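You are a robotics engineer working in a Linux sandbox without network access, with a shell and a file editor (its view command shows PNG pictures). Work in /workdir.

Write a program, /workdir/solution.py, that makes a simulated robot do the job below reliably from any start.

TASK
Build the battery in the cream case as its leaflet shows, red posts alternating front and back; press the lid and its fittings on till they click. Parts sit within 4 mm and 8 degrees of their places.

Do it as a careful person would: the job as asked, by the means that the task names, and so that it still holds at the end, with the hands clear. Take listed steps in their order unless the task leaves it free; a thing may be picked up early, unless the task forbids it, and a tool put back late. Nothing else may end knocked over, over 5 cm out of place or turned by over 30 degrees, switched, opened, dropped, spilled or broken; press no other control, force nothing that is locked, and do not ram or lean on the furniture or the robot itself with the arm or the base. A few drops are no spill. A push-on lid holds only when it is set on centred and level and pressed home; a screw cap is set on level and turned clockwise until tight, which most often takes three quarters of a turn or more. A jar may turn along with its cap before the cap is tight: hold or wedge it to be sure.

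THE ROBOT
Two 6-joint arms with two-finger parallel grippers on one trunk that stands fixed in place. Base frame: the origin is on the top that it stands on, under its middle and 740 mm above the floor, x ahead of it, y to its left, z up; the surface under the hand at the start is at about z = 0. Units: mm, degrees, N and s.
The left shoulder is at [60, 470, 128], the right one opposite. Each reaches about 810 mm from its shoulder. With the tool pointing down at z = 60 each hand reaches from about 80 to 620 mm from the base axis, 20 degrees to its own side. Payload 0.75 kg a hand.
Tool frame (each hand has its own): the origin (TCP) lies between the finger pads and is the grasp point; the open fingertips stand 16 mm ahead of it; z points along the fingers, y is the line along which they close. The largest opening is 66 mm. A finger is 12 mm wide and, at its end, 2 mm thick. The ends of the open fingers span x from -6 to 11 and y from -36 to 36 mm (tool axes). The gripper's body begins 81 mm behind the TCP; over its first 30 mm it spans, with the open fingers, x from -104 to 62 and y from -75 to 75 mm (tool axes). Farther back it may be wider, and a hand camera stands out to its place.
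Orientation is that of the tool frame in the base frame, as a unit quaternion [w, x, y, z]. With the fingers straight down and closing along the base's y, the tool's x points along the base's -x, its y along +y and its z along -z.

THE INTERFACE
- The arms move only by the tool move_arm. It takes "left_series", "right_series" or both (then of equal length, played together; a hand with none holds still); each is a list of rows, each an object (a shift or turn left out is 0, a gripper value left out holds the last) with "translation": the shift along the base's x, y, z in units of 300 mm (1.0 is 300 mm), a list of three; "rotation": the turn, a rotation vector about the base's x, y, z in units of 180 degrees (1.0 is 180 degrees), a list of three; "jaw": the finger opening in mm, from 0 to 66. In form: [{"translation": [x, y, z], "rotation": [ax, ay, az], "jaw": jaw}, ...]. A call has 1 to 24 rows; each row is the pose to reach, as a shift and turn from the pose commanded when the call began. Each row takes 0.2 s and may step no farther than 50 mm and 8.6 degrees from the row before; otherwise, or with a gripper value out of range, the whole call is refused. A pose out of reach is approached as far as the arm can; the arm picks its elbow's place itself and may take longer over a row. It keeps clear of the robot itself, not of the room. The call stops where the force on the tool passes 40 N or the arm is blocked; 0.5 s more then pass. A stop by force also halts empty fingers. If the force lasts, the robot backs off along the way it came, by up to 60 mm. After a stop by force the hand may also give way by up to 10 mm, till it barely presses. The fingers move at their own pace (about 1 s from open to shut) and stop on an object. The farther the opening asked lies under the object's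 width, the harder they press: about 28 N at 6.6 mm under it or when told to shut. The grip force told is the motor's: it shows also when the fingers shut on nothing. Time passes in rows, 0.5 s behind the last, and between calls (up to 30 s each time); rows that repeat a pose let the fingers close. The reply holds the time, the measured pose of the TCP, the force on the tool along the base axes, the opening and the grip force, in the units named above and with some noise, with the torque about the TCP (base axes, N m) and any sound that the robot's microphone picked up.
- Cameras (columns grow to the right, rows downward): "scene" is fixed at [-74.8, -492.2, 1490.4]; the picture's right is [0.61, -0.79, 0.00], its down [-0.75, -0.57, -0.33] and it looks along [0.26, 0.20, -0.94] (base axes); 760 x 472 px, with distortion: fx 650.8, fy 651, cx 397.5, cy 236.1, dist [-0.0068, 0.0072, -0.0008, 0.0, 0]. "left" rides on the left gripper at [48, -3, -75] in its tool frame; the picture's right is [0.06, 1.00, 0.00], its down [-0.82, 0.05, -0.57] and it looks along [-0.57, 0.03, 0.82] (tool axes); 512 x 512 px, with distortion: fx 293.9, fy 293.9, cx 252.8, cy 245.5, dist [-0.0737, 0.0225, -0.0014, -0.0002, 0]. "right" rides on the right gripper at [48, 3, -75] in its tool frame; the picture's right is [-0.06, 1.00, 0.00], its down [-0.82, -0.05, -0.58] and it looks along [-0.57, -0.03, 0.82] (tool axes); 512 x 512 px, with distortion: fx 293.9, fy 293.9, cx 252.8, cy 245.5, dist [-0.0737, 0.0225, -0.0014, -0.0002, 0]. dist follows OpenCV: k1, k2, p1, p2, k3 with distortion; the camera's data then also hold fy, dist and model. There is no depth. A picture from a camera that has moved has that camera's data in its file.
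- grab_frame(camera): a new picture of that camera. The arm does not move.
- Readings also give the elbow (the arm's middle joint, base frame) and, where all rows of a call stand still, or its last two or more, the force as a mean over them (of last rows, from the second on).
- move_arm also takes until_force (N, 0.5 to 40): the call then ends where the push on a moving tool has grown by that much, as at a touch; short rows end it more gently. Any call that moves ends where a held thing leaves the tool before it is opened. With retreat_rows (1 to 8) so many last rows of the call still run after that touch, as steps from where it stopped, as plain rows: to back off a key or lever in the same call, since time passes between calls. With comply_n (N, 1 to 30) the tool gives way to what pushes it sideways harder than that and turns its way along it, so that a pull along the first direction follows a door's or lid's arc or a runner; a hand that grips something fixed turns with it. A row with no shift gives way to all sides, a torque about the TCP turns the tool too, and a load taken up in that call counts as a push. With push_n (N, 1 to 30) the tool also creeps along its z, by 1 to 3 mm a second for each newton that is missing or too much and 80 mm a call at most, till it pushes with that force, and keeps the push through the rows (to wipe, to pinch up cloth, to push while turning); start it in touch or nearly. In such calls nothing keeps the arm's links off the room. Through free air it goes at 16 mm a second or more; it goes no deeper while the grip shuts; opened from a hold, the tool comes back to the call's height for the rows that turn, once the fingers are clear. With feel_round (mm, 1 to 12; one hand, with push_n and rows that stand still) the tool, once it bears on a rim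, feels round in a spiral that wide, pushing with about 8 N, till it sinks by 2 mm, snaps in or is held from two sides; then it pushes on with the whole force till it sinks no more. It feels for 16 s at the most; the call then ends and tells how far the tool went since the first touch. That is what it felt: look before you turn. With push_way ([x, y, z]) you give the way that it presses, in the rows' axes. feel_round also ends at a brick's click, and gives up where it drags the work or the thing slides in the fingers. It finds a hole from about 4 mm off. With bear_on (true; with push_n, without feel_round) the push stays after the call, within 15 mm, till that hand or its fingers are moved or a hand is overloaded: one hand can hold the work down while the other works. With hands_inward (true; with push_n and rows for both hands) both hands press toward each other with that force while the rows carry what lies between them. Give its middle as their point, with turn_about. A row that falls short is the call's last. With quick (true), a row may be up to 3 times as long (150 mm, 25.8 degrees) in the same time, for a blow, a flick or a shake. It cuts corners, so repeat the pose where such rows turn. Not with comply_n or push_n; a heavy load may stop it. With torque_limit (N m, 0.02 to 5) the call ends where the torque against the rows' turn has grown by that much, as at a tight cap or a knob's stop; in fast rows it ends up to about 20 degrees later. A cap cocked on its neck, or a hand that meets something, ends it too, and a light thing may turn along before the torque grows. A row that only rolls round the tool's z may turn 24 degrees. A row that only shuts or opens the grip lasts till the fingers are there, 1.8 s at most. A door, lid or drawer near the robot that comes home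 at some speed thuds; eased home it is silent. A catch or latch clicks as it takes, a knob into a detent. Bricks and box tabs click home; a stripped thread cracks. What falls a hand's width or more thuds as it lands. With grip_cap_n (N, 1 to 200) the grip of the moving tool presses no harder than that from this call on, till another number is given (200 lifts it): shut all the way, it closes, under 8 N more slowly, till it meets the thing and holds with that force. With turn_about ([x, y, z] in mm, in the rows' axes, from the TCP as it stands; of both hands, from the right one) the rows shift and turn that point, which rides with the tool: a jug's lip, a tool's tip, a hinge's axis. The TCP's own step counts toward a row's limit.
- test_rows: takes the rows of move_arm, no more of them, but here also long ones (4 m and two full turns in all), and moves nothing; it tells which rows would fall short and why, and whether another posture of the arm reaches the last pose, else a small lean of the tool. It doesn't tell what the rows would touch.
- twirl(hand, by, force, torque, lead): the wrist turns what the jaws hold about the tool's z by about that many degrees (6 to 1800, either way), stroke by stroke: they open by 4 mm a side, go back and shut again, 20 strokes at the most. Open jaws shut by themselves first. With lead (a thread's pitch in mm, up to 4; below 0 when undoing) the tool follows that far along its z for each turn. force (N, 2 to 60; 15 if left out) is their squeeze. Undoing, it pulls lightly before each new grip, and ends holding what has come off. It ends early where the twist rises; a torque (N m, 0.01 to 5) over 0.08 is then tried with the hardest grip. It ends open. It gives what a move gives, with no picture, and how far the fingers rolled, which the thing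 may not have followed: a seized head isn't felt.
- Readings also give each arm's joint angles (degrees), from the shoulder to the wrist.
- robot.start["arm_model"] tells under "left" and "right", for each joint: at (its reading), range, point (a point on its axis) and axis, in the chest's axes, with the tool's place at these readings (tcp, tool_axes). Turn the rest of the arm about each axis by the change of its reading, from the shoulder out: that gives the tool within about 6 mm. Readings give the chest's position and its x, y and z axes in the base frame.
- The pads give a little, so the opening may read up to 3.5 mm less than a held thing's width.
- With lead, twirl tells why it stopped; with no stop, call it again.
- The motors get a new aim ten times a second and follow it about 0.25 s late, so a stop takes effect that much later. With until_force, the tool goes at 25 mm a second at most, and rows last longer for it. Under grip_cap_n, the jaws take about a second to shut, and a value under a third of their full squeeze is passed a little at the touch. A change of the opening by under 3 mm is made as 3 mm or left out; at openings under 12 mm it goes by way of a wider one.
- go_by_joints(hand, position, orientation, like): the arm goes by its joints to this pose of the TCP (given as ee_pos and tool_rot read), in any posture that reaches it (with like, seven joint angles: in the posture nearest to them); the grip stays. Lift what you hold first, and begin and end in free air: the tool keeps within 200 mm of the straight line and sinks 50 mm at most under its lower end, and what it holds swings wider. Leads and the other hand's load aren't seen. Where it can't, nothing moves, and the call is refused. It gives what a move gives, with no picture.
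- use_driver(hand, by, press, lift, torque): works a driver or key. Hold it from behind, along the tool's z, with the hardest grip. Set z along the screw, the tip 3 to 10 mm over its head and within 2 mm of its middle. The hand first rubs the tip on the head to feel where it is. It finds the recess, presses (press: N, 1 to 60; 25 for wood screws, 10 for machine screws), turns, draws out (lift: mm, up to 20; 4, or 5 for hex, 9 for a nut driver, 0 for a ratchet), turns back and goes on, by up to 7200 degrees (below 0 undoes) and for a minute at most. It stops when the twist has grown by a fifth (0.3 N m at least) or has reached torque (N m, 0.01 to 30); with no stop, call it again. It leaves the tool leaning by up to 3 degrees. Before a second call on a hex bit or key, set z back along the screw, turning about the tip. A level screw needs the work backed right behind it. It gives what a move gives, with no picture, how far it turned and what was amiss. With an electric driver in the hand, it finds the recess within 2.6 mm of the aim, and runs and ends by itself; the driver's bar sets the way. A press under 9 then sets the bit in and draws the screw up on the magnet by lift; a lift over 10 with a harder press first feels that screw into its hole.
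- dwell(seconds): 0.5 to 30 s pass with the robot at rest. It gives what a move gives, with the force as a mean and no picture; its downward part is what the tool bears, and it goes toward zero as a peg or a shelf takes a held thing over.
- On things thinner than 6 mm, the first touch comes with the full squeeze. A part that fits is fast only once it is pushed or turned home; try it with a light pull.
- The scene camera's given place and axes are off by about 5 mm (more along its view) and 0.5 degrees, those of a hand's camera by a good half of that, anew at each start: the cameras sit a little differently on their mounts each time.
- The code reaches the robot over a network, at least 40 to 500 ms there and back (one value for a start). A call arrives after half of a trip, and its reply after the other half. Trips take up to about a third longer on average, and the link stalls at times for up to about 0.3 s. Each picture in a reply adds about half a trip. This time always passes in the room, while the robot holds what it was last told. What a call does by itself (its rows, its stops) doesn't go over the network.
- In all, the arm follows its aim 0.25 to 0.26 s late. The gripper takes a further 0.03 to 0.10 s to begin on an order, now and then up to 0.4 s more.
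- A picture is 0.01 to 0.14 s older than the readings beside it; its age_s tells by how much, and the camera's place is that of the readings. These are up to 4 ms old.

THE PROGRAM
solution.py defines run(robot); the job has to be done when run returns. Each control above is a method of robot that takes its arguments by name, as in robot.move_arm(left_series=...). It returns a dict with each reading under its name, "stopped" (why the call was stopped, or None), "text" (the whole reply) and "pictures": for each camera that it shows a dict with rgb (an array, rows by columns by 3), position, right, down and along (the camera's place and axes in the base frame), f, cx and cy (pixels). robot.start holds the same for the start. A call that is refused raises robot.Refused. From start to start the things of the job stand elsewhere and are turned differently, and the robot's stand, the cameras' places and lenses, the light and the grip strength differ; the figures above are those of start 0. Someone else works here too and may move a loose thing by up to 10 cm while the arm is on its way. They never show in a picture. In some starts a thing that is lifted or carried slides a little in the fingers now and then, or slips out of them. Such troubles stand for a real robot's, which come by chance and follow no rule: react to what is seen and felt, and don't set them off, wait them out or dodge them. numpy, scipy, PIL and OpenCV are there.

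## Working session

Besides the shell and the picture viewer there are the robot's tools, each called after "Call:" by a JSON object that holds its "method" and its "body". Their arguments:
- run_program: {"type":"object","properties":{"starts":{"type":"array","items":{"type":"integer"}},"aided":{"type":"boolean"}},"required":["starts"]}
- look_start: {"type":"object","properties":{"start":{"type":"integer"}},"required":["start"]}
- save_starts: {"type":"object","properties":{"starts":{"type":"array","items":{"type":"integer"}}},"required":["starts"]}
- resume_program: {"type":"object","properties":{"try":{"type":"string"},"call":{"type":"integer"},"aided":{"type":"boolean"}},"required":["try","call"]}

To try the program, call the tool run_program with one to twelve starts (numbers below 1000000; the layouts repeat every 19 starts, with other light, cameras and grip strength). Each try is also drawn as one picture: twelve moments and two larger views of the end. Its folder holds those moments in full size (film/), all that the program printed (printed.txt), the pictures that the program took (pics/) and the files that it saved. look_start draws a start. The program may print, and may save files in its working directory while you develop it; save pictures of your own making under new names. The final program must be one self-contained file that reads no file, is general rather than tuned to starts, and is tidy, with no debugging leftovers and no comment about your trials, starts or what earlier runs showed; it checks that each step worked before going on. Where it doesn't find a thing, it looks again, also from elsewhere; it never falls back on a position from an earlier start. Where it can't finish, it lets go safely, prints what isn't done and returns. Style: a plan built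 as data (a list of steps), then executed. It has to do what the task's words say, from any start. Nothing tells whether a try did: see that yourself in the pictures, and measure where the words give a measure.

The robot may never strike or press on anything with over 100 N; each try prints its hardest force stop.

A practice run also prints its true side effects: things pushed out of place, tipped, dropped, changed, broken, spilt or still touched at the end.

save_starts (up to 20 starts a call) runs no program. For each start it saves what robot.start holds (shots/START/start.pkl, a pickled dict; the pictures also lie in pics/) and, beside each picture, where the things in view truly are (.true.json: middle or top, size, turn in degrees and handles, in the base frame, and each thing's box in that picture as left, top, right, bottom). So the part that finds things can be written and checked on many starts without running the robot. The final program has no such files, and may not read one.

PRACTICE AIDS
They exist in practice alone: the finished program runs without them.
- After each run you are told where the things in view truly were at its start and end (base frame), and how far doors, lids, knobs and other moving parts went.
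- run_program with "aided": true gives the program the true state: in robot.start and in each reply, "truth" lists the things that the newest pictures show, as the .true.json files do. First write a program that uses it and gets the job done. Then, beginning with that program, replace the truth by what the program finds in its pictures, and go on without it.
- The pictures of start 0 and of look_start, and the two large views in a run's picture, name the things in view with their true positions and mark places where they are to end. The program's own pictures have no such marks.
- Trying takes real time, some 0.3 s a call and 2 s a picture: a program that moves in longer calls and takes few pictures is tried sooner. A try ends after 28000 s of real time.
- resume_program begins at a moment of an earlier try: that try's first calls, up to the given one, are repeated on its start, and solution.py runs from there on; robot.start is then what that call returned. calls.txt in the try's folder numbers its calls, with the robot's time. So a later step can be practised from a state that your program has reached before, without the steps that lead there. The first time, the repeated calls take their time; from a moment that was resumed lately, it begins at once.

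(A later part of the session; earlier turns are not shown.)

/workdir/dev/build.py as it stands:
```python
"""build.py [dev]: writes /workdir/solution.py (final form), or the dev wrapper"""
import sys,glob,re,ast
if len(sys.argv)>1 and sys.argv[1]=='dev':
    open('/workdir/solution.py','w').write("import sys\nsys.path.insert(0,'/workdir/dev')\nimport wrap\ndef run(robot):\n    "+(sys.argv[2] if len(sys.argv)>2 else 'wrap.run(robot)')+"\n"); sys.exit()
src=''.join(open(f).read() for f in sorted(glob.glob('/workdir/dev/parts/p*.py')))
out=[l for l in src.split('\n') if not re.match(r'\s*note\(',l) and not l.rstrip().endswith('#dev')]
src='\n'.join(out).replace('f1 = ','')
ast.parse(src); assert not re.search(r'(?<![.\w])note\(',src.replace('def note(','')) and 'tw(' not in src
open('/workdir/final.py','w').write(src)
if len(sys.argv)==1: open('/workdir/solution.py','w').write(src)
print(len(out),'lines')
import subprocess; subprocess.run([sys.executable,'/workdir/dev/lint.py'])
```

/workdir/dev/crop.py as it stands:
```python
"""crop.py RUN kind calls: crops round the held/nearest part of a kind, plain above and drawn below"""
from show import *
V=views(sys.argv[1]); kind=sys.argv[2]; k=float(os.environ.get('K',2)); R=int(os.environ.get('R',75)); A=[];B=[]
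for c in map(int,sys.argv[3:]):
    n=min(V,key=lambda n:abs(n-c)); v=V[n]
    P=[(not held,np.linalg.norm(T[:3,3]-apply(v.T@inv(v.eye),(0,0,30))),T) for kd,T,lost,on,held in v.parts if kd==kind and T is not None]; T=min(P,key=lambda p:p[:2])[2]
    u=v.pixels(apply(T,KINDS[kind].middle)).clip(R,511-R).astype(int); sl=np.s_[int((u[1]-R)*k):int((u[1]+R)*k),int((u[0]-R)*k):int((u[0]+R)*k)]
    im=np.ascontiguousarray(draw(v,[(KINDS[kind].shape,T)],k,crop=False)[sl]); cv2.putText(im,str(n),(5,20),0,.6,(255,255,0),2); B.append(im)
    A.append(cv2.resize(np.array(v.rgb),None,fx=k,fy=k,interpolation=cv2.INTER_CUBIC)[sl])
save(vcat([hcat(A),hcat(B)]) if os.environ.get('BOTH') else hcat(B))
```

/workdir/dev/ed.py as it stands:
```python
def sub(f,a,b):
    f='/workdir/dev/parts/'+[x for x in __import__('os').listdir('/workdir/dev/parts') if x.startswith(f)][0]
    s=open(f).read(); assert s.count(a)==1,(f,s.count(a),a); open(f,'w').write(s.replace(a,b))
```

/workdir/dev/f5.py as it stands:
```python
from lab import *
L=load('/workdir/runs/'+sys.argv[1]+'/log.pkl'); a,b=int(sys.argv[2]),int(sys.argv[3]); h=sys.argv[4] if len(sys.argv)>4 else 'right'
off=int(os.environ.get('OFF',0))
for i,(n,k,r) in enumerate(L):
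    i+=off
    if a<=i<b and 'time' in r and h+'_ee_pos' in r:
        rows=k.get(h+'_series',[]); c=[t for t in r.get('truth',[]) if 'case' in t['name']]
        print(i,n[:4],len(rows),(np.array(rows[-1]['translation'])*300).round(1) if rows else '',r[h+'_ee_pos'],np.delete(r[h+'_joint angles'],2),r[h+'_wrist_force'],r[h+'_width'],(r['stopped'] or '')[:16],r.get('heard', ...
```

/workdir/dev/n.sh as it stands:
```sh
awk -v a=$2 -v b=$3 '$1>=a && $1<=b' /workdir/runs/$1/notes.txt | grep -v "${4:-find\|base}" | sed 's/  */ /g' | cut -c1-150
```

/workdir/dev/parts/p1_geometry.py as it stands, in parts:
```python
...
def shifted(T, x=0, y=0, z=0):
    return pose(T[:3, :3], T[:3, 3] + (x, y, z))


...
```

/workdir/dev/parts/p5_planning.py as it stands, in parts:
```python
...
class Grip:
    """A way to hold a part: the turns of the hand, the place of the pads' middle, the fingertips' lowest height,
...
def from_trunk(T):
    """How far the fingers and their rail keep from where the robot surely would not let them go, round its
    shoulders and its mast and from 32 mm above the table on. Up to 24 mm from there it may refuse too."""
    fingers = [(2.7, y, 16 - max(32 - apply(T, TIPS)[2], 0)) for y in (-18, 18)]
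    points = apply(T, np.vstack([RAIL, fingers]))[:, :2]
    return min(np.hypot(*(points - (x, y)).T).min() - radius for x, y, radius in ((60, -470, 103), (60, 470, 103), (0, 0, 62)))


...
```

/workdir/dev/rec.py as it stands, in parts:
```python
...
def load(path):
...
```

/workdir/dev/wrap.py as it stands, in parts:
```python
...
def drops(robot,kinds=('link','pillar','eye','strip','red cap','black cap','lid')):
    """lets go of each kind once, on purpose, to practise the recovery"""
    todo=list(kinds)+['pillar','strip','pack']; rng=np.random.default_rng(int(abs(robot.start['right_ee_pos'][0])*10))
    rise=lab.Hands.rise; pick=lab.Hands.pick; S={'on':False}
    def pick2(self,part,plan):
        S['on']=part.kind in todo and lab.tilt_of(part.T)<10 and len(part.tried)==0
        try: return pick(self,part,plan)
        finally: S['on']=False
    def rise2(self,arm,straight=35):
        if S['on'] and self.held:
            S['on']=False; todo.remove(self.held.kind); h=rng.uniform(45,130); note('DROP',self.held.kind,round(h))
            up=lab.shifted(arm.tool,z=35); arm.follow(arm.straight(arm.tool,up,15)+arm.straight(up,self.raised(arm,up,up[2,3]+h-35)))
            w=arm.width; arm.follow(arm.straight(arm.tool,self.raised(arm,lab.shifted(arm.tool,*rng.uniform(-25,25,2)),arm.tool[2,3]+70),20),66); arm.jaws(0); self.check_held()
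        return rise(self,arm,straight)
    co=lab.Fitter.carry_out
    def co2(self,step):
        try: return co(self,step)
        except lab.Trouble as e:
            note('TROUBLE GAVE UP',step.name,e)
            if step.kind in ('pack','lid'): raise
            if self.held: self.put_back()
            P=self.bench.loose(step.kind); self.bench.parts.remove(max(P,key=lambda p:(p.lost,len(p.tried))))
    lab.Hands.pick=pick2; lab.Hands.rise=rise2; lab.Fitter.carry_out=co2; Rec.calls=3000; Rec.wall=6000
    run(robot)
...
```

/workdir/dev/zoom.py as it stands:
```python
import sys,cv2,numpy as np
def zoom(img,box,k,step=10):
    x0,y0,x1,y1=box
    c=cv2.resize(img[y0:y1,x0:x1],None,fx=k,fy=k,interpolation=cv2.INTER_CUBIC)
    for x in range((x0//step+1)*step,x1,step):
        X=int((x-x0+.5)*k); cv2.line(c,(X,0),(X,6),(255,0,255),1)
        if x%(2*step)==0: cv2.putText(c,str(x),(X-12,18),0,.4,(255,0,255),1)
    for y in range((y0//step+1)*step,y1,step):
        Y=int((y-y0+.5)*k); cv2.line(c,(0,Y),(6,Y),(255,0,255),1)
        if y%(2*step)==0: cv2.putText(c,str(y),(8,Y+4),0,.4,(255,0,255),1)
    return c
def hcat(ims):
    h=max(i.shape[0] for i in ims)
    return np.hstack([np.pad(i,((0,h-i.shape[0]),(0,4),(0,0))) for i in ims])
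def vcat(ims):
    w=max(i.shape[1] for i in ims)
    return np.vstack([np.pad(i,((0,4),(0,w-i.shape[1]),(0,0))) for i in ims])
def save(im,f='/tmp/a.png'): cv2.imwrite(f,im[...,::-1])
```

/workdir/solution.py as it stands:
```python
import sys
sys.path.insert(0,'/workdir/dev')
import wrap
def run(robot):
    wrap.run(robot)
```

```bash
cd /workdir/dev; ./n.sh 042_start82 712 762 | cut -c1-150; echo; ./n.sh 042_start82 798 816 | cut -c1-150; echo;  ./n.sh 042_start91 900 916 | cut -c1-150; echo; ./n.sh 042_start58 715 750 | cut -c1-150 | head -12; echo; ./n.sh 042_start70 733 765 | cut -c1-150 | head -12;  ./n.sh 042_start60 842 880 | cut -c1-150 | head -12
```

```text
 716 1033 inspect 0.77 30 [-0.04 -0.02 0.18 -0.01 -0.01 0. ]
 716 1033 STEP 15 vent strip at the + end cpu 103
 716 1033 direct [ 378.02 -459.78 -0.22 -0.52 -0.33 80.15] 0.1 180
 719 1037 confirm strip 0.82 87 0.82 87 [ 0.76 0.24 -0.04 -0. 0.04 -0.05]
 721 1040 confirm strip 0.79 171 0.76 84 [ 0.12 0.12 -0.07 0.01 -0.14 0.06]
 725 1044 confirm strip 0.69 85 0.69 85 [ 0.19 0.18 -0.41 0.04 -0.2 0.09]
 728 1048 held 0.55 -> 0.81 [-0.27 0.03 -1.43 0.11 -0.42 0.19]
 728 1048 TROUBLE vent strip at the + end the strip cannot be seated as it is held
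 728 1048 landing False [ 377.68 -458.64 -0.74 -0.28 -0.55 80.25]
 730 1050 landing False [ 377.68 -458.64 -0.74 -0.28 -0.55 80.25]
 737 1060 confirm strip 0.83 87 0.83 87 [-0.4 -0.51 -0.04 -0. -0.04 -0.15]
 737 1060 direct [ 378.33 -459.13 -0.16 -0.15 -0.42 79.98] 0.3 170
 740 1062 otherwise strip 0.82 87 0.51 138 89
 740 1062 confirm strip 0.82 87 0.81 87 [ 0.55 0.21 0.04 -0. -0.04 0.05]
 742 1065 otherwise strip 0.79 176 0.42 309 88
 742 1065 confirm strip 0.79 176 0.76 89 [ 0.15 0.04 -0.33 0.02 0.08 0.01]
 747 1072 otherwise strip 0.69 93 0.38 103 89
 747 1072 confirm strip 0.69 93 0.69 93 [ 0.23 -0.02 -0.09 0.04 -0.19 0.14]
 750 1077 held 0.68 -> 0.68 [-0.04 -0.02 -0.25 -0.05 0.14 0.09]
 754 1083 see 0.60 [-1.61 -0.75 8.08 0.18 0.39 -0.06]
 756 1087 see 0.63 [-5.2 2.15 1.25 0.18 0.31 -0.03]
 758 1091 see 0.55 [ 1.92 -0.68 8.15 -0.56 -1.18 -0.09]
 760 1095 see 0.60 [-0.13 -0.97 6.42 -0.33 -0.62 -0.14]
 762 1099 see 0.63 [-1.15 1.23 6.41 -0.17 -0.15 -0.02]

 801 1164 confirm strip 0.82 48 0.82 48 [ 1.24 -0.19 -0.04 0.07 -0.01 -0.04]
 801 1164 direct [154.1 22.91 -0.28 -0.07 0.05 -30.08] 0.1 180
 806 1176 otherwise strip 0.83 119 0.54 179 179
 806 1176 confirm strip 0.83 119 0.84 119 [-1.94 -1.76 -0.06 -0.06 -0.07 0.03]
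 808 1180 otherwise strip 0.84 204 0.43 306 85
 808 1180 confirm strip 0.84 204 0.83 85 [-0.01 -0.11 -0.64 0.12 -0.14 0.05]
 811 1184 otherwise strip 0.75 84 0.43 156 87
 811 1184 confirm strip 0.75 84 0.76 84 [-0.19 -0.16 -0.44 -0.04 0.14 -0.01]
 814 1190 held 0.61 -> 0.78 [ 0.6 0.06 -1.56 -0.2 -0.89 -0. ]
 814 1190 TROUBLE vent strip at the - end the strip cannot be seated as it is held
 814 1190 landing False [151.23 22.21 -1.41 -0.07 -0.03 -30.02]
 816 1192 landing False [151.23 22.21 -1.41 -0.07 -0.03 -30.02]

 901 1204 inspect 0.62 30 [ 0.78 -0.53 0.22 0.05 0.08 0. ]
 901 1204 STEP 15 vent strip at the + end cpu 201
 901 1204 direct [ 468.47 -604.76 -0.21 -0.48 -0.39 61.7 ] 0.3 180
 905 1210 confirm strip 0.83 87 0.83 87 [ 0.28 0.51 0.01 -0. -0.07 -0.4 ]
 907 1212 confirm strip 0.82 171 0.82 84 [ 0.13 -0.06 -0.12 0.01 -0.31 0.01]
 911 1216 confirm strip 0.75 85 0.75 85 [ 0.21 -0.12 -0.23 0.06 -0.09 0.08]
 914 1220 held 0.41 -> 0.75 [ 0.28 -0.23 -2.39 0.09 -0.37 -0.22]
 914 1220 TROUBLE vent strip at the + end the strip cannot be seated as it is held
 914 1220 landing False [ 468.47 -604.07 -0.54 -0.17 -0.78 61.39]
 916 1222 landing False [ 468.47 -604.07 -0.54 -0.17 -0.78 61.39]

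 715 1082 inspect 0.82 38 [-0.02 0.02 0.02 -0.02 -0.01 -0. ]
 715 1082 STEP 15 vent strip at the + end cpu 90
 715 1082 direct [ 15.46 -281.71 -0.13 -0. 0.9 141.86] 1.4 160
 719 1089 confirm strip 0.76 126 0.76 126 [-1.21 -0.83 -0.15 0.15 -0.11 -0.38]
 721 1092 otherwise strip 0.45 218 0.2 260 91
 721 1092 confirm strip 0.45 218 0.01 92 [-0.01 0.08 -0.17 0.15 -0.12 -0.02]
 721 1092 TROUBLE vent strip at the + end the strip is not where it was
 736 1111 direct [ 211.55 -226.52 -0.26 0.02 -0.24 149.8 ] 1.3 160
 739 1119 confirm strip 0.85 58 0.85 58 [ 0.56 0.19 -0.11 -0.01 -0.01 -0.1 ]
 741 1122 confirm strip 0.75 150 0.7 92 [-0.17 0.16 -0.15 0.01 0.28 0.19]
 746 1127 confirm strip 0.62 91 0.62 91 [-0.17 0.11 -0.43 -0.01 0.22 -0.18]
 749 1131 held 0.37 -> 0.62 [-0.37 -0.36 -0.35 0.32 -0.48 0.39]

 738 1111 otherwise strip 0.14 122 0.22 156 91
 738 1111 confirm strip 0.14 122 0.15 122 [-0.81 12.06 0.05 -0.07 -0.01 -2.7 ]
 738 1111 TROUBLE vent strip at the - end the strip is not where it was
 750 1126 relay strip [ 435.24 -494.88 10.46 -92.48 -24.8 23.02] right 20 90 [ 367.34 -387. 39. 23.51 87.75 -23.51]
 753 1143 otherwise strip 0.68 58 0.59 41 0
 753 1143 confirm strip 0.68 58 0.68 58 [ 0.93 0.18 -0.47 0.73 -0.64 0.23]
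 755 1147 otherwise strip 0.58 178 0.57 175 0
 755 1147 confirm strip 0.58 178 0.57 131 [0.35 0.56 0.42 2.27 0.58 0.1 ]
 761 1155 otherwise strip 0.59 122 0.32 103 0
 761 1155 confirm strip 0.59 122 0.6 123 [ 1.89 0.11 -0.06 0.22 0.1 0.42]
 764 1161 held 0.44 -> 0.61 [-0.31 0.66 0.26 0.99 -0.45 0.06]
 764 1161 landing False [ 367.34 -387. 39. 23.51 87.75 -23.51]
 843 1251 inspect 0.55 36 [-0.11 0.15 0.24 -0.02 -0.02 -0. ]
 843 1251 STEP 18 black cap cpu 103
 843 1251 direct [ 255.7 -301.24 -0.28 0.06 -0.04 -0. ] 0.0 180
 846 1256 confirm black cap 0.71 53 0.71 53 [-0.29 0.01 -0.04 -0.03 0.17 0. ]
 848 1258 otherwise black cap 0.31 124 0.28 107 90
 848 1258 confirm black cap 0.31 124 0.02 71 [-0.05 0.01 -0.04 -0.02 0.16 0. ]
 848 1258 TROUBLE black cap the black cap is not where it was
 874 1289 direct [ 177.51 -241.58 -0.24 0.11 -0.01 0. ] 0.0 180
 877 1294 otherwise black cap 0.85 49 0.64 75 178
 877 1294 confirm black cap 0.85 49 0.85 49 [ 0.11 0.2 -0.02 0.12 0.07 0. ]
 879 1297 otherwise black cap 0.86 120 0.63 175 179
 879 1297 confirm black cap 0.86 120 0.8 71 [-0.12 0.25 -0.37 0.39 0.06 -0. ]
```

```bash
cd /workdir/dev; grep "^ *750 " ../runs/042_start70/notes.txt | cut -c1-130 | head -20; ./n.sh 042_start70 764 830 | cut -c1-150 | head -30; K=2 R=95 timeout 200 python3 crop.py 042_start70 strip 738 753 755 764 774 780 790
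```

```text
 750 1126    find strip 0.72 0.5 414 [ 429.17 -484.84   -0.64   -0.45   -0.12   30.05]
 750 1126    find strip 0.71 0.51 414 [ 429.16 -484.85   -0.64   -0.44   -0.12   30.06]
 750 1126    find strip 0.72 0.51 414 [ 429.17 -484.84   -0.64   -0.45   -0.12   30.05]
 750 1126    find strip 0.45 0.51 415 [ 429.03 -484.92   -0.6    -0.46   -0.08   30.04]
 750 1126    find strip 0.56 0.51 414 [ 429.25 -484.8    -0.65   -0.44   -0.14   30.06]
 750 1126    find strip 0.72 0.51 414 [ 429.17 -484.84   -0.63   -0.45   -0.12   30.04]
 750 1126    find strip 0.47 0.51 359 [ 429.39 -484.72   -0.54   -0.45   -0.11   30.14]
 750 1126    find strip 0.44 0.51 359 [ 429.41 -484.71   -0.54   -0.44   -0.13   30.15]
 750 1126    find strip 0.43 0.51 414 [ 429.   -484.94   -0.6    -0.46   -0.06   30.03]
 750 1126    find strip 0.21 0.11 438 [ 400.81 -495.7    -0.03   -0.01   -0.01  129.56]
 750 1126    find strip 0.68 0.51 359 [ 429.32 -484.76   -0.52    0.12   -0.61 -149.88]
 750 1126    find strip 0.21 0.1 449 [ 401.69 -497.04   -0.02    0.01   -0.    105.67]
 750 1126    find strip 0.76 0.73 567 [ 435.24 -494.88    9.98  -92.48  -24.8    23.02]
 750 1126   relay strip [ 435.24 -494.88   10.46  -92.48  -24.8    23.02] right 20 90 [ 367.34 -387.     39.     23.51   87.75  -2
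 764 1161 held 0.44 -> 0.61 [-0.31 0.66 0.26 0.99 -0.45 0.06]
 764 1161 landing False [ 367.34 -387. 39. 23.51 87.75 -23.51]
 767 1168 landing False [ 367.34 -387. 39. 23.51 87.75 -23.51]
 774 1178 otherwise strip 0.67 63 0.37 45 90
 774 1178 confirm strip 0.67 63 0.67 63 [-0.03 -0.8 -0.1 -0.82 0.27 -0.14]
 774 1178 relay strip [ 369.31 -388.11 38.69 23.11 87.67 -23.36] right 18 140 [ 360. -360. 0. 0. 0. 120.]
 777 1186 otherwise strip 0.62 56 0.4 101 90
 777 1186 confirm strip 0.62 56 0.61 55 [ 0.02 -0.83 -1.2 -0.02 -0.03 0.16]
 779 1190 otherwise strip 0.57 157 0.36 242 89
 779 1190 confirm strip 0.57 157 0.61 104 [ 0.07 0.01 -0.22 1.09 0.22 -0.28]
 783 1196 otherwise strip 0.53 93 0.3 131 90
 783 1196 confirm strip 0.53 93 0.53 93 [ 0.01 0.23 -0.58 0.09 0.09 -0.07]
 786 1201 held 0.42 -> 0.59 [-0.38 0.46 -0.45 -0.02 -0.79 -0.44]
 786 1201 landing False [ 360. -360. 0. 0. 0. 120.]
 789 1209 landing False [ 360. -360. 0. 0. 0. 120.]
 796 1219 direct [ 361.27 -358.74 -0.21 -0.27 -0.09 119.85] 0.3 170
 799 1222 otherwise strip 0.72 86 0.46 140 89
 799 1222 confirm strip 0.72 86 0.72 86 [-0.74 0.07 0.08 -0.01 0. -0.33]
 801 1225 otherwise strip 0.72 175 0.41 310 88
 801 1225 confirm strip 0.72 175 0.7 88 [-0.15 0.02 -0.46 0.01 0.15 0.02]
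 808 1234 otherwise strip 0.67 92 0.38 170 87
 808 1234 confirm strip 0.67 92 0.68 92 [-0.08 0.03 -0.34 0.03 -0.34 0.12]
 811 1240 held 0.44 -> 0.66 [-0.02 0.16 0.18 -0.2 -0.63 0.61]
 816 1251 see 0.66 [-1.72 0.4 7.74 0.24 0.24 -0.26]
 818 1255 held 0.58 -> 0.66 [ 0.15 -0.02 0.02 0.01 0.02 0.02]
 818 1255 see 0.66 [ 0.08 -0.34 4. 0.47 0.86 -0.05]
 819 1258 sunk 4.5 [0.2, 0.3, 3.1]
 821 1259 lowered 0.67 [ 0.12 -0.1 0.06 0.1 -0.07 -0.06] [3.9, 4.0, 6.6] None
 822 1260 press 12 [2.3, 2.3, 13.6] [-0.03 0.22 0.23 0.04 0.02 -0.01] 3
 823 1262 press 19 [0.3, -0.3, 16.4] [-0.12 0.06 1.04 -0. -0. 0.01] 4
```

View /tmp/a.png

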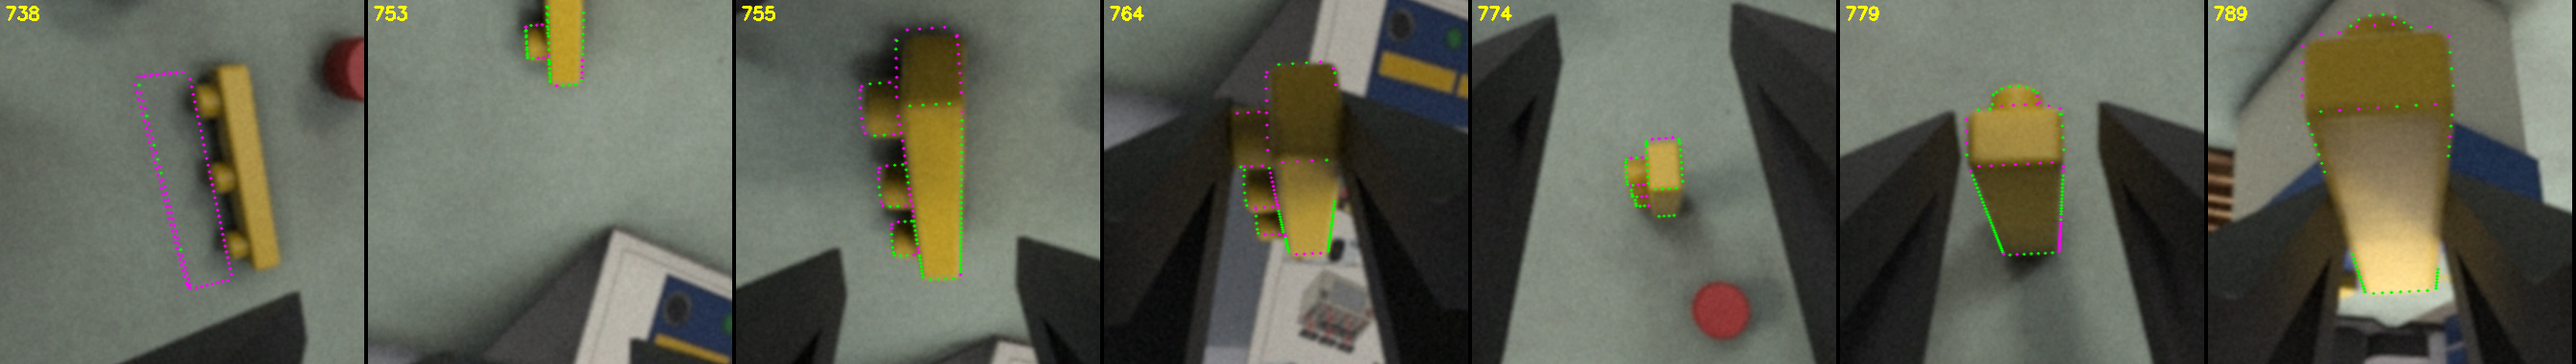

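```bash
cd /workdir/dev; cat > r6.py <<'E'
"""r6.py RUN..: things that moved while not being the handled one (from truth)"""
from lab import *
from rec import load
import glob
for d in sorted(sum([glob.glob('/workdir/runs/%s*'%a) for a in sys.argv[1:]],[])):
    L=load(d+'/log.pkl'); seen={}; out=[]
    notes=[l for l in open(d+'/notes.txt') if any(w in l for w in ('direct','relay','push','tow','STEP'))]
    for i,(n,k,r) in enumerate(L):
        for t in r.get('truth') or []:
            m=np.array(t.get('middle',t.get('top'))); P=seen.setdefault(t['name'],[])
            hit=[p for p in P if np.linalg.norm(p[0]-m)<2.5]
            if hit: hit[-1][2]=i
            else: P.append([m,i,i])
    for name,P in seen.items():
        if os.environ.get('W','strip') in name: print(d[-11:],name,[(p[0].round().tolist(),p[1],p[2]) for p in P if p[0][2]<45])
E
timeout 100 python3 r6.py 042_start70; grep -n "direct\|relay\|STEP" ../runs/042_start70/notes.txt | cut -c1-120 | awk '$2>480' | head -40
```

```text
278: 487  725 STEP 10 link from cell 4 to 5 cpu 112
279: 487  725   relay link [ 191.33 -221.21   -0.24   -0.24   -0.11   91.5 ] right 46 170 [ 136. -136.    0.    0.    0.
288: 508  760   direct [ 136.61 -136.23   -0.26    0.11   -0.08  119.26] 0.1 180
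295: 526  788   direct [ 140.11 -193.3    -0.27    0.1     0.04  120.37] 0.1 180
313: 552  834 STEP 11 pillar on cell 1 cpu 120
314: 552  834   direct [ 290.84 -539.1    -0.12    0.06    0.03   -0.  ] 0.0 180
332: 581  883 STEP 12 pillar on cell 6 cpu 122
333: 581  883   direct [ 429.5  -512.15   -0.28    0.      0.04    0.  ] 0.0 180
354: 612  933 STEP 13 lid cpu 125
355: 612  933   direct [ 425.81 -227.98    0.01   -0.      0.26 -101.65] 0.0 180
379: 650  983 STEP 14 charge eye cpu 126
380: 652  983   direct [ 162.11 -576.72   -0.3    -0.     -0.01    0.  ] 1.7 170
396: 681 1027 STEP 15 vent strip at the + end cpu 127
397: 682 1027   direct [ 186.37 -352.83   -0.21   -0.4    -0.12    1.76] 0.6 170
415: 714 1074 STEP 16 vent strip at the - end cpu 128
416: 717 1074   relay strip [ 208.13 -510.83   -0.21    0.05    0.31  100.02] right 21 152 [ 440. -504.    0.    0.    0
439: 750 1126   relay strip [ 435.24 -494.88   10.46  -92.48  -24.8    23.02] right 20 90 [ 367.34 -387.     39.     23.
451: 774 1178   relay strip [ 369.31 -388.11   38.69   23.11   87.67  -23.36] right 18 140 [ 360. -360.    0.    0.    0
461: 796 1219   direct [ 361.27 -358.74   -0.21   -0.27   -0.09  119.85] 0.3 170
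481: 828 1268 STEP 17 red cap cpu 159
482: 828 1268   direct [ 371.6  -451.62   -0.22   -0.24   -0.31   -0.  ] 0.0 180
502: 861 1324 STEP 18 black cap cpu 162
503: 861 1324   direct [ 377.87 -545.06   -0.17   -0.61   -0.22   -0.  ] 0.0 180Traceback (most recent call last):
  File "/workdir/dev/r6.py", line 11, in <module>
    hit=[p for p in P if np.linalg.norm(p[0]-m)<2.5]
                                        ~~~~^~
TypeError: unsupported operand type(s) for -: 'NoneType' and 'NoneType'
```

```bash
cd /workdir/dev; ./n.sh 042_start70 716 739 | cut -c1-150; timeout 100 python3 m5.py 042_start70 722 739 right strip | cut -c1-200;  python3 f5.py 042_start70 730 739 | cut -c1-170; cat m5.py; K=2 R=115 timeout 200 python3 crop.py 042_start70 strip 726 729 732 735
```

```text
 717 1074 relay strip [ 208.13 -510.83 -0.21 0.05 0.31 100.02] right 21 152 [ 440. -504. 0. 0. 0. 30.]
 720 1083 confirm strip 0.62 126 0.61 126 [ 0.42 -0. -0.23 -0.02 0. 0.31]
 722 1086 confirm strip 0.65 252 0.66 126 [ 0.02 0.09 -0.4 -0.21 -0.09 -0.11]
 726 1091 confirm strip 0.55 126 0.55 126 [ 0.15 -0.3 0.26 -0.04 -0.09 -0.1 ]
 729 1096 held 0.22 -> 0.55 [ 0.75 0.51 -0.1 -0.21 -0.72 -0.12]
 729 1096 landing False [ 440. -504. 0. 0. 0. 30.]
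 731 1100 landing False [ 440. -504. 0. 0. 0. 30.]
 738 1111 otherwise strip 0.14 122 0.22 156 91
 738 1111 confirm strip 0.14 122 0.15 122 [-0.81 12.06 0.05 -0.07 -0.01 -2.7 ]
 738 1111 TROUBLE vent strip at the - end the strip is not where it was
723 3 [ 219. -513.   45.] [1. 0. 3.] 29.9 0.1   [{'centre': [303.0, -149.0, 129.0], 'yaw': -101.0, 'tilt': 0}]
724 2 [ 208. -514.   26.] [1. 1. 4.] 29.9 0.0   [{'centre': [303.0, -149.0, 129.0], 'yaw': -101.0, 'tilt': 0}]
725 1 [ 209. -515.   24.] [ 2. -0.  2.] 29.9 0.0   [{'centre': [303.0, -149.0, 129.0], 'yaw': -101.0, 'tilt': 0}]
727 2 [ 210. -515.   24.] [ 4. -0.  1.] 20.0 33.3   [{'centre': [303.0, -149.0, 129.0], 'yaw': -101.0, 'tilt': 0}]
728 8 [ 271. -519.  189.] [-5. -1. -3.] 20.0 32.4   [{'centre': [303.0, -149.0, 129.0], 'yaw': -101.0, 'tilt': 0}]
730 11 [ 450. -529.  185.] [-10.   3.  -3.] 20.0 33.0   [{'centre': [303.0, -149.0, 129.0], 'yaw': -101.0, 'tilt': 0}]
732 6 [ 449. -530.   56.] [ 0. -0.  4.] 20.0 33.0   [{'centre': [303.0, -149.0, 129.0], 'yaw': -101.0, 'tilt': 0}]
733 1 [ 444. -520.   36.] [ 1. -0.  3.] 20.0 33.1   [{'centre': [303.0, -149.0, 129.0], 'yaw': -101.0, 'tilt': 0}]
735 3 [ 440. -514.   21.] [ 4. -3. 12.] 20.0 32.9   [{'centre': [303.0, -149.0, 129.0], 'yaw': -101.0, 'tilt': 0}]
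736 2 [ 438. -512.   20.] [ 3. -3. 12.] 28.9 0.0   [{'centre': [303.0, -149.0, 129.0], 'yaw': -101.0, 'tilt': 0}]
737 8 [ 440. -512.  174.] [ 1. -1. -5.] 29.9 0.1   [{'centre': [303.0, -149.0, 129.0], 'yaw': -101.0, 'tilt': 0}]
730 move 11 [178.7  -9.2  -2.8] [450.3, -529.3, 184.8] [-16.3  21.2  73.1  15.9 106.9 -46.3] [-9.7, 2.7, -2.8] 20.0   
732 move 6 [  -2.4   -0.7 -133.5] [449.4, -529.8, 55.9] [-16.3  27.9  88.   15.1  86.4 -53.2] [0.4, -0.4, 3.8] 20.0   
733 move 1 [ -5.3  12.2 -19.7] [443.9, -519.9, 35.9] [-15.3  28.4  91.5  15.5  82.4 -53.7] [0.9, -0.1, 3.0] 20.0   
735 move 3 [ -5.1   7.1 -17.1] [439.7, -514.2, 20.6] [-14.9  29.   93.8  16.1  79.5 -54.5] [3.8, -2.8, 11.5] 20.0   
736 move 2 [0. 0. 0.] [438.3, -512.1, 20.4] [-14.8  28.8  94.2  16.4  79.3 -54.4] [3.0, -3.0, 11.7] 28.9   
737 move 8 [  1.2   0.8 169.3] [440.2, -511.7, 173.8] [-14.6  18.8  79.   16.5 103.5 -45.6] [0.6, -0.7, -5.0] 29.9   
"""m5.py RUN a b hand kind: calls with the truth of the nearest part"""
from lab import *
L=load('/workdir/runs/'+sys.argv[1]+'/log.pkl'); h=sys.argv[4]; off=int(os.environ.get('OFF',0)); p=np.zeros(3)
for i in range(int(sys.argv[2]),int(sys.argv[3])):
    n,k,r=L[i-off]; rows=k.get(h+'_series',[]); p=np.array(r.get(h+'_ee_pos',p))
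    c=sorted([t for t in r.get('truth') or [] if sys.argv[5] in t['name']],key=lambda t:np.linalg.norm(t['centre']-p))[:1]
    if h+'_ee_pos' in r: print(i,len(rows),p.round(),np.round(r[h+'_wrist_force']),r[h+'_width'],r[h+'_gripper_force'],(r['stopped'] or '')[8:17],r.get('heard',''),[{k:v for k,v in t.items() if k in ('centre','yaw','tilt')} for t in c])
```

View /tmp/a.png

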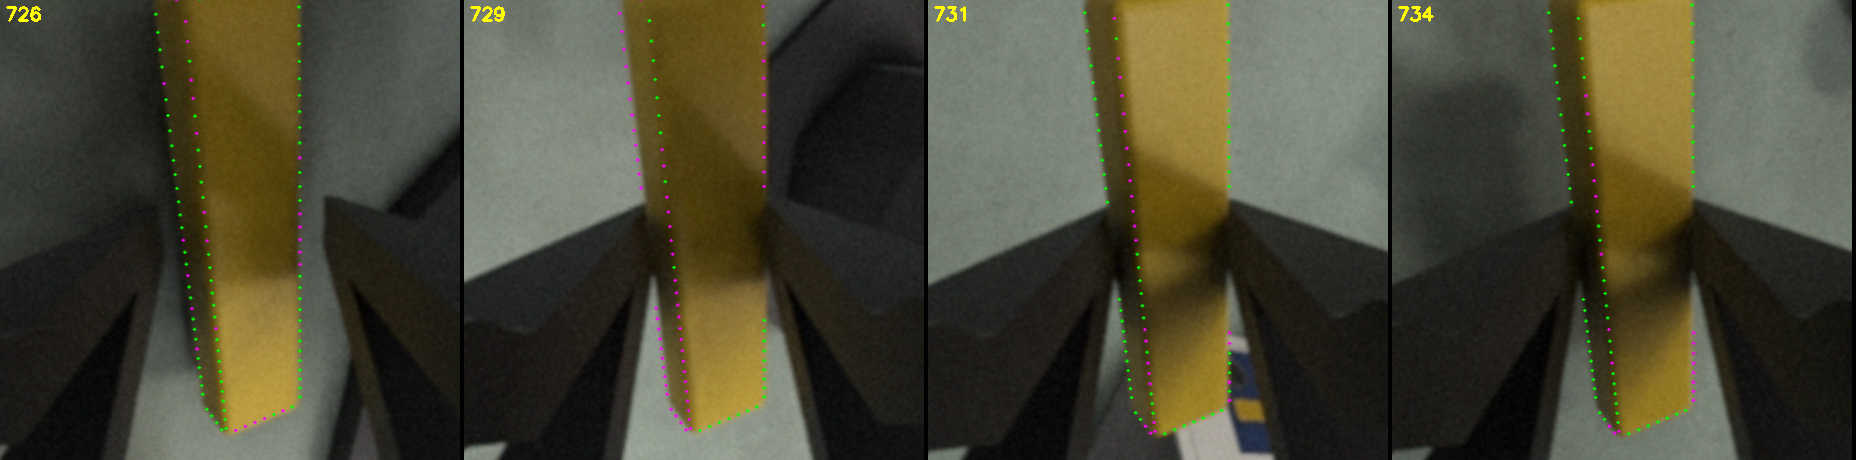

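```bash
cd /workdir/dev; python3 - <<'E'
from ed import sub
sub('p7','up = shifted(arm.tool, z=gap) if from_trunk(','up = shifted(arm.tool, z=gap) if load and from_trunk(')
sub('p5',"[Grip((0, 180), (0, 0, 15.5), 10.5, 18, 13)]","[Grip((0, 180), (0, 0, 16.3), 11.5, 18, 13)]")
sub('p7',"14 * (part.kind == 'pack'), []","14 if part.kind == 'pack' else 1.2, []")
E
./n.sh 042_start91 560 660 | cut -c1-150 | grep -v find | head -50; timeout 200 python3 show.py 042_start91 564 607 611 621
```

```text
 560 757 otherwise link 0.77 108 0.33 49 91
 560 757 confirm link 0.77 108 0.76 108 [-0.03 -0.21 0.35 0. -0.12 0.14]
 563 764 TROUBLE link from cell 2 to 3 the link slipped out of the fingers
 565 766 anchor jump [-0.07 0.27 -0.1 0. -0. 0. ] 766.0
 581 781 relay link [ 422.05 -409.32 8.34 77.94 49.53 51.43] right 10 90 [ 403.67 -517.5 8.5 80.93 46.72 46.72]
 584 793 otherwise link 0.78 80 0.77 113 91
 584 793 confirm link 0.78 80 0.78 80 [-0.26 -0.01 -0.07 -0.02 -0.22 -0.37]
 586 795 otherwise link 0.75 169 0.71 198 91
 586 795 confirm link 0.75 169 0.68 73 [-0.22 -0.02 0.07 -0.32 0.04 -0.77]
 593 802 otherwise link 0.69 84 0.65 122 91
 593 802 confirm link 0.69 84 0.69 84 [-0.13 0.08 0.05 1.03 -0.24 0.29]
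 596 807 held 0.45 -> 0.82 [-0.11 -0.23 -0.07 0.53 -0. -0.07]
 596 807 landing False [ 403.67 -517.5 8.5 80.93 46.72 46.72]
 598 809 landing False [ 403.67 -517.5 8.5 80.93 46.72 46.72]
 605 818 otherwise link 0.76 88 0.77 113 91
 605 818 confirm link 0.76 88 0.76 74 [ 0.73 -0.08 -0.56 -0.87 -0.07 0.14]
 605 818 relay link [ 404.95 -516.9 8.52 80.04 45.57 46.9 ] right 46 130 [ 376. -424. 0. -0. -0. -120.]
 608 825 otherwise link 0.85 100 0.8 68 86
 608 825 confirm link 0.85 100 0.85 100 [-1.3 0.44 -1.34 4.71 0.31 0.06]
 610 827 otherwise link 0.68 169 0.64 134 87
 610 827 confirm link 0.68 169 0.77 107 [ 0.42 0.68 -1.13 8.25 -0.04 0.13]
 612 831 TROUBLE link from cell 2 to 3 something is in the way of the fingers
 618 838 anchor jump [-0.57 0.1 0.26 -0.07 -0.12 0.09] 838.4
 618 838 relay link [ 402.39 -516.43 10.19 91.46 52.23 43.06] right 46 90 [ 412.33 -442.5 8.5 52.38 -90.73 -90.73]
 621 845 otherwise link 0.61 75 0.82 100 94
 621 845 TROUBLE link from cell 2 to 3 the link has fallen over
 621 845 relay link [ 414.01 -522.45 8.84 54.28 -94.31 -88.3 ] right 46 90 [ 410.5 -556.33 8.5 29.58 -110.4 -110.4 ]
 624 853 otherwise link 0.84 99 0.76 70 89
 624 853 confirm link 0.84 99 0.84 99 [ 0.12 0.47 -0.92 6.27 0.14 -0.03]
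 626 855 otherwise link 0.59 217 0.67 136 88
 626 855 confirm link 0.59 217 0.4 118 [ 0.24 0.14 -0.03 1.25 -0.04 -0.01]
 633 862 otherwise link 0.6 116 0.61 73 89
 633 862 confirm link 0.6 116 0.58 116 [ 0.39 -0.39 0.49 -7.2 -0.31 0.24]
 636 867 held 0.35 -> 0.74 [ 0.37 -0.3 0.23 -0.06 0.94 0.56]
 636 867 landing False [ 410.5 -556.33 8.5 29.58 -110.4 -110.4 ]
 638 869 landing False [ 410.5 -556.33 8.5 29.58 -110.4 -110.4 ]
 645 878 otherwise link 0.69 119 0.78 75 89
 645 878 confirm link 0.69 119 0.7 119 [-0.13 0.05 0.89 0.97 0.42 -0.54]
 645 878 relay link [ 411.88 -554.84 8.63 30.69 -111.51 -110.12] right 46 130 [ 408. -424. 0. 0. 0. 150.]
 649 888 otherwise link 0.78 100 0.66 62 89
 649 888 confirm link 0.78 100 0.78 100 [ 0.26 0.19 -0.78 2.38 0.88 -0.07]
 651 891 otherwise link 0.64 210 0.58 134 89
 651 891 confirm link 0.64 210 0.58 110 [-0.7 0.04 -0.15 0.21 -0.57 -0.5 ]
 657 898 otherwise link 0.62 118 0.6 74 90
 657 898 confirm link 0.62 118 0.61 118 [ 0.03 -0.13 0.16 -2.59 -0.28 0.01]
 660 903 held 0.61 -> 0.80 [-0.07 -0.24 -0.17 0.16 -0.54 -0.38]
 660 903 landing False [ 408. -424. 0. 0. 0. 150.]
```

View /tmp/a.png

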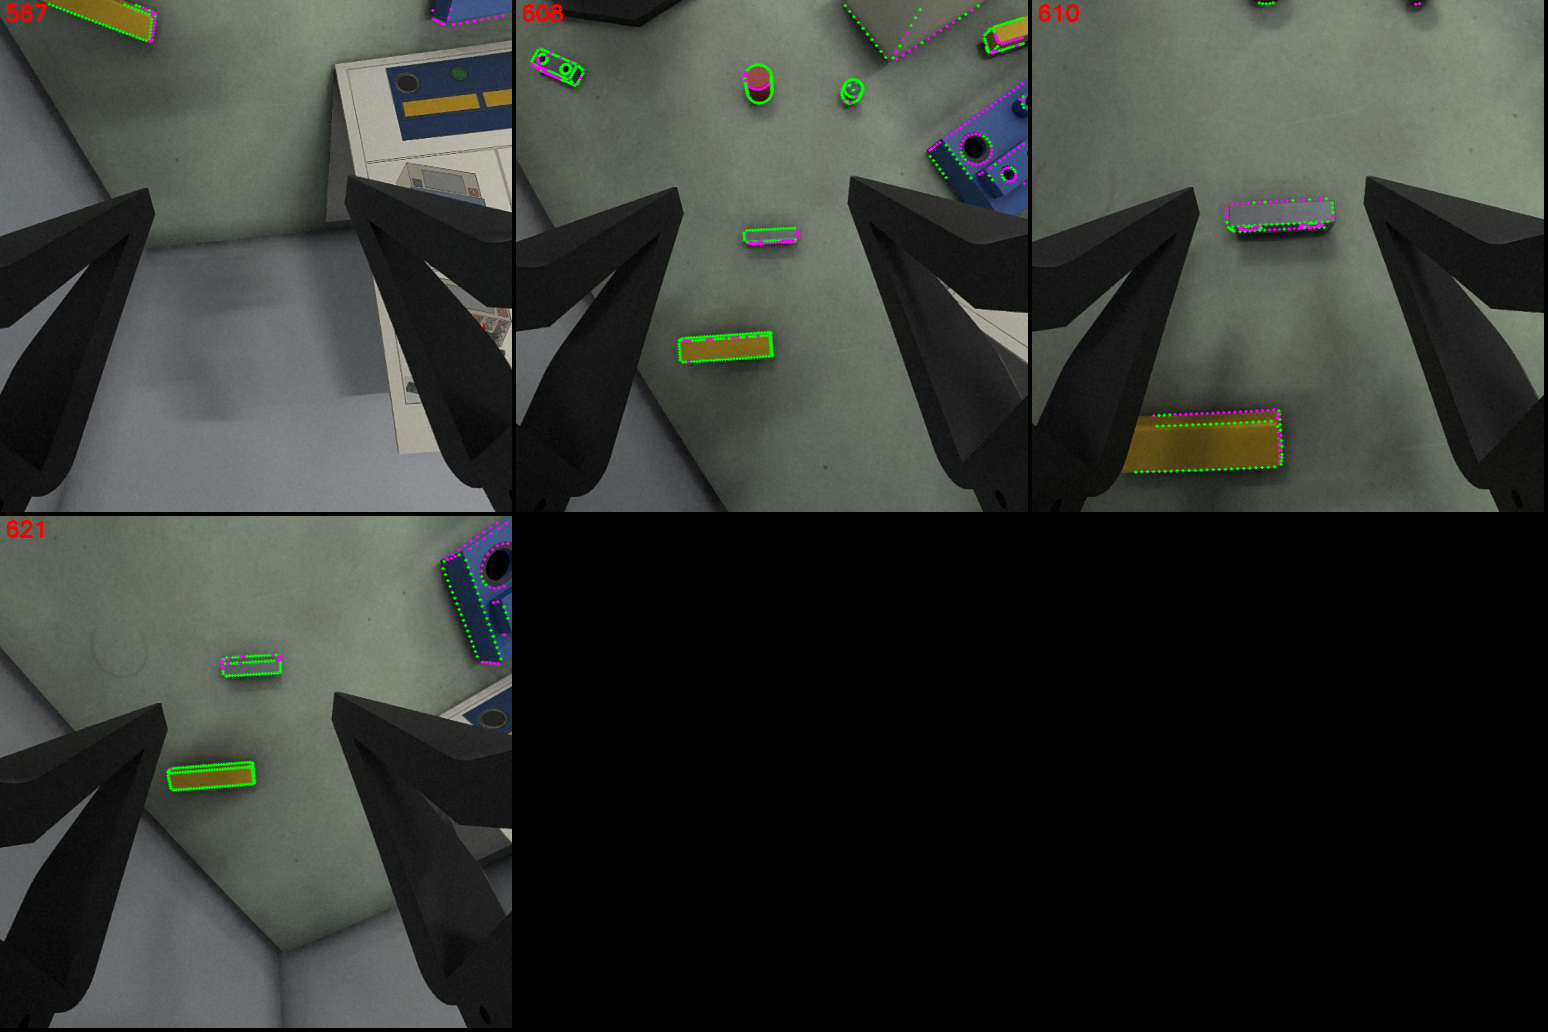

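```bash
cd /workdir/dev; python3 - <<'E'
from ed import sub
sub('p6_',"else (.3, 2) if fallen else (.6, .5)","else (.3, 2) if fallen and kind.round else (.6, .5)")
E
sed -i "s/todo=list(kinds)+\['pillar','strip','pack'\]/todo=list(kinds)/" wrap.py; python3 build.py keep; python3 build.py dev "wrap.drops(robot,('lid','eye','strip','strip','red cap','black cap'))"
```

```text
unused local plan_tow step
2295 lines
```

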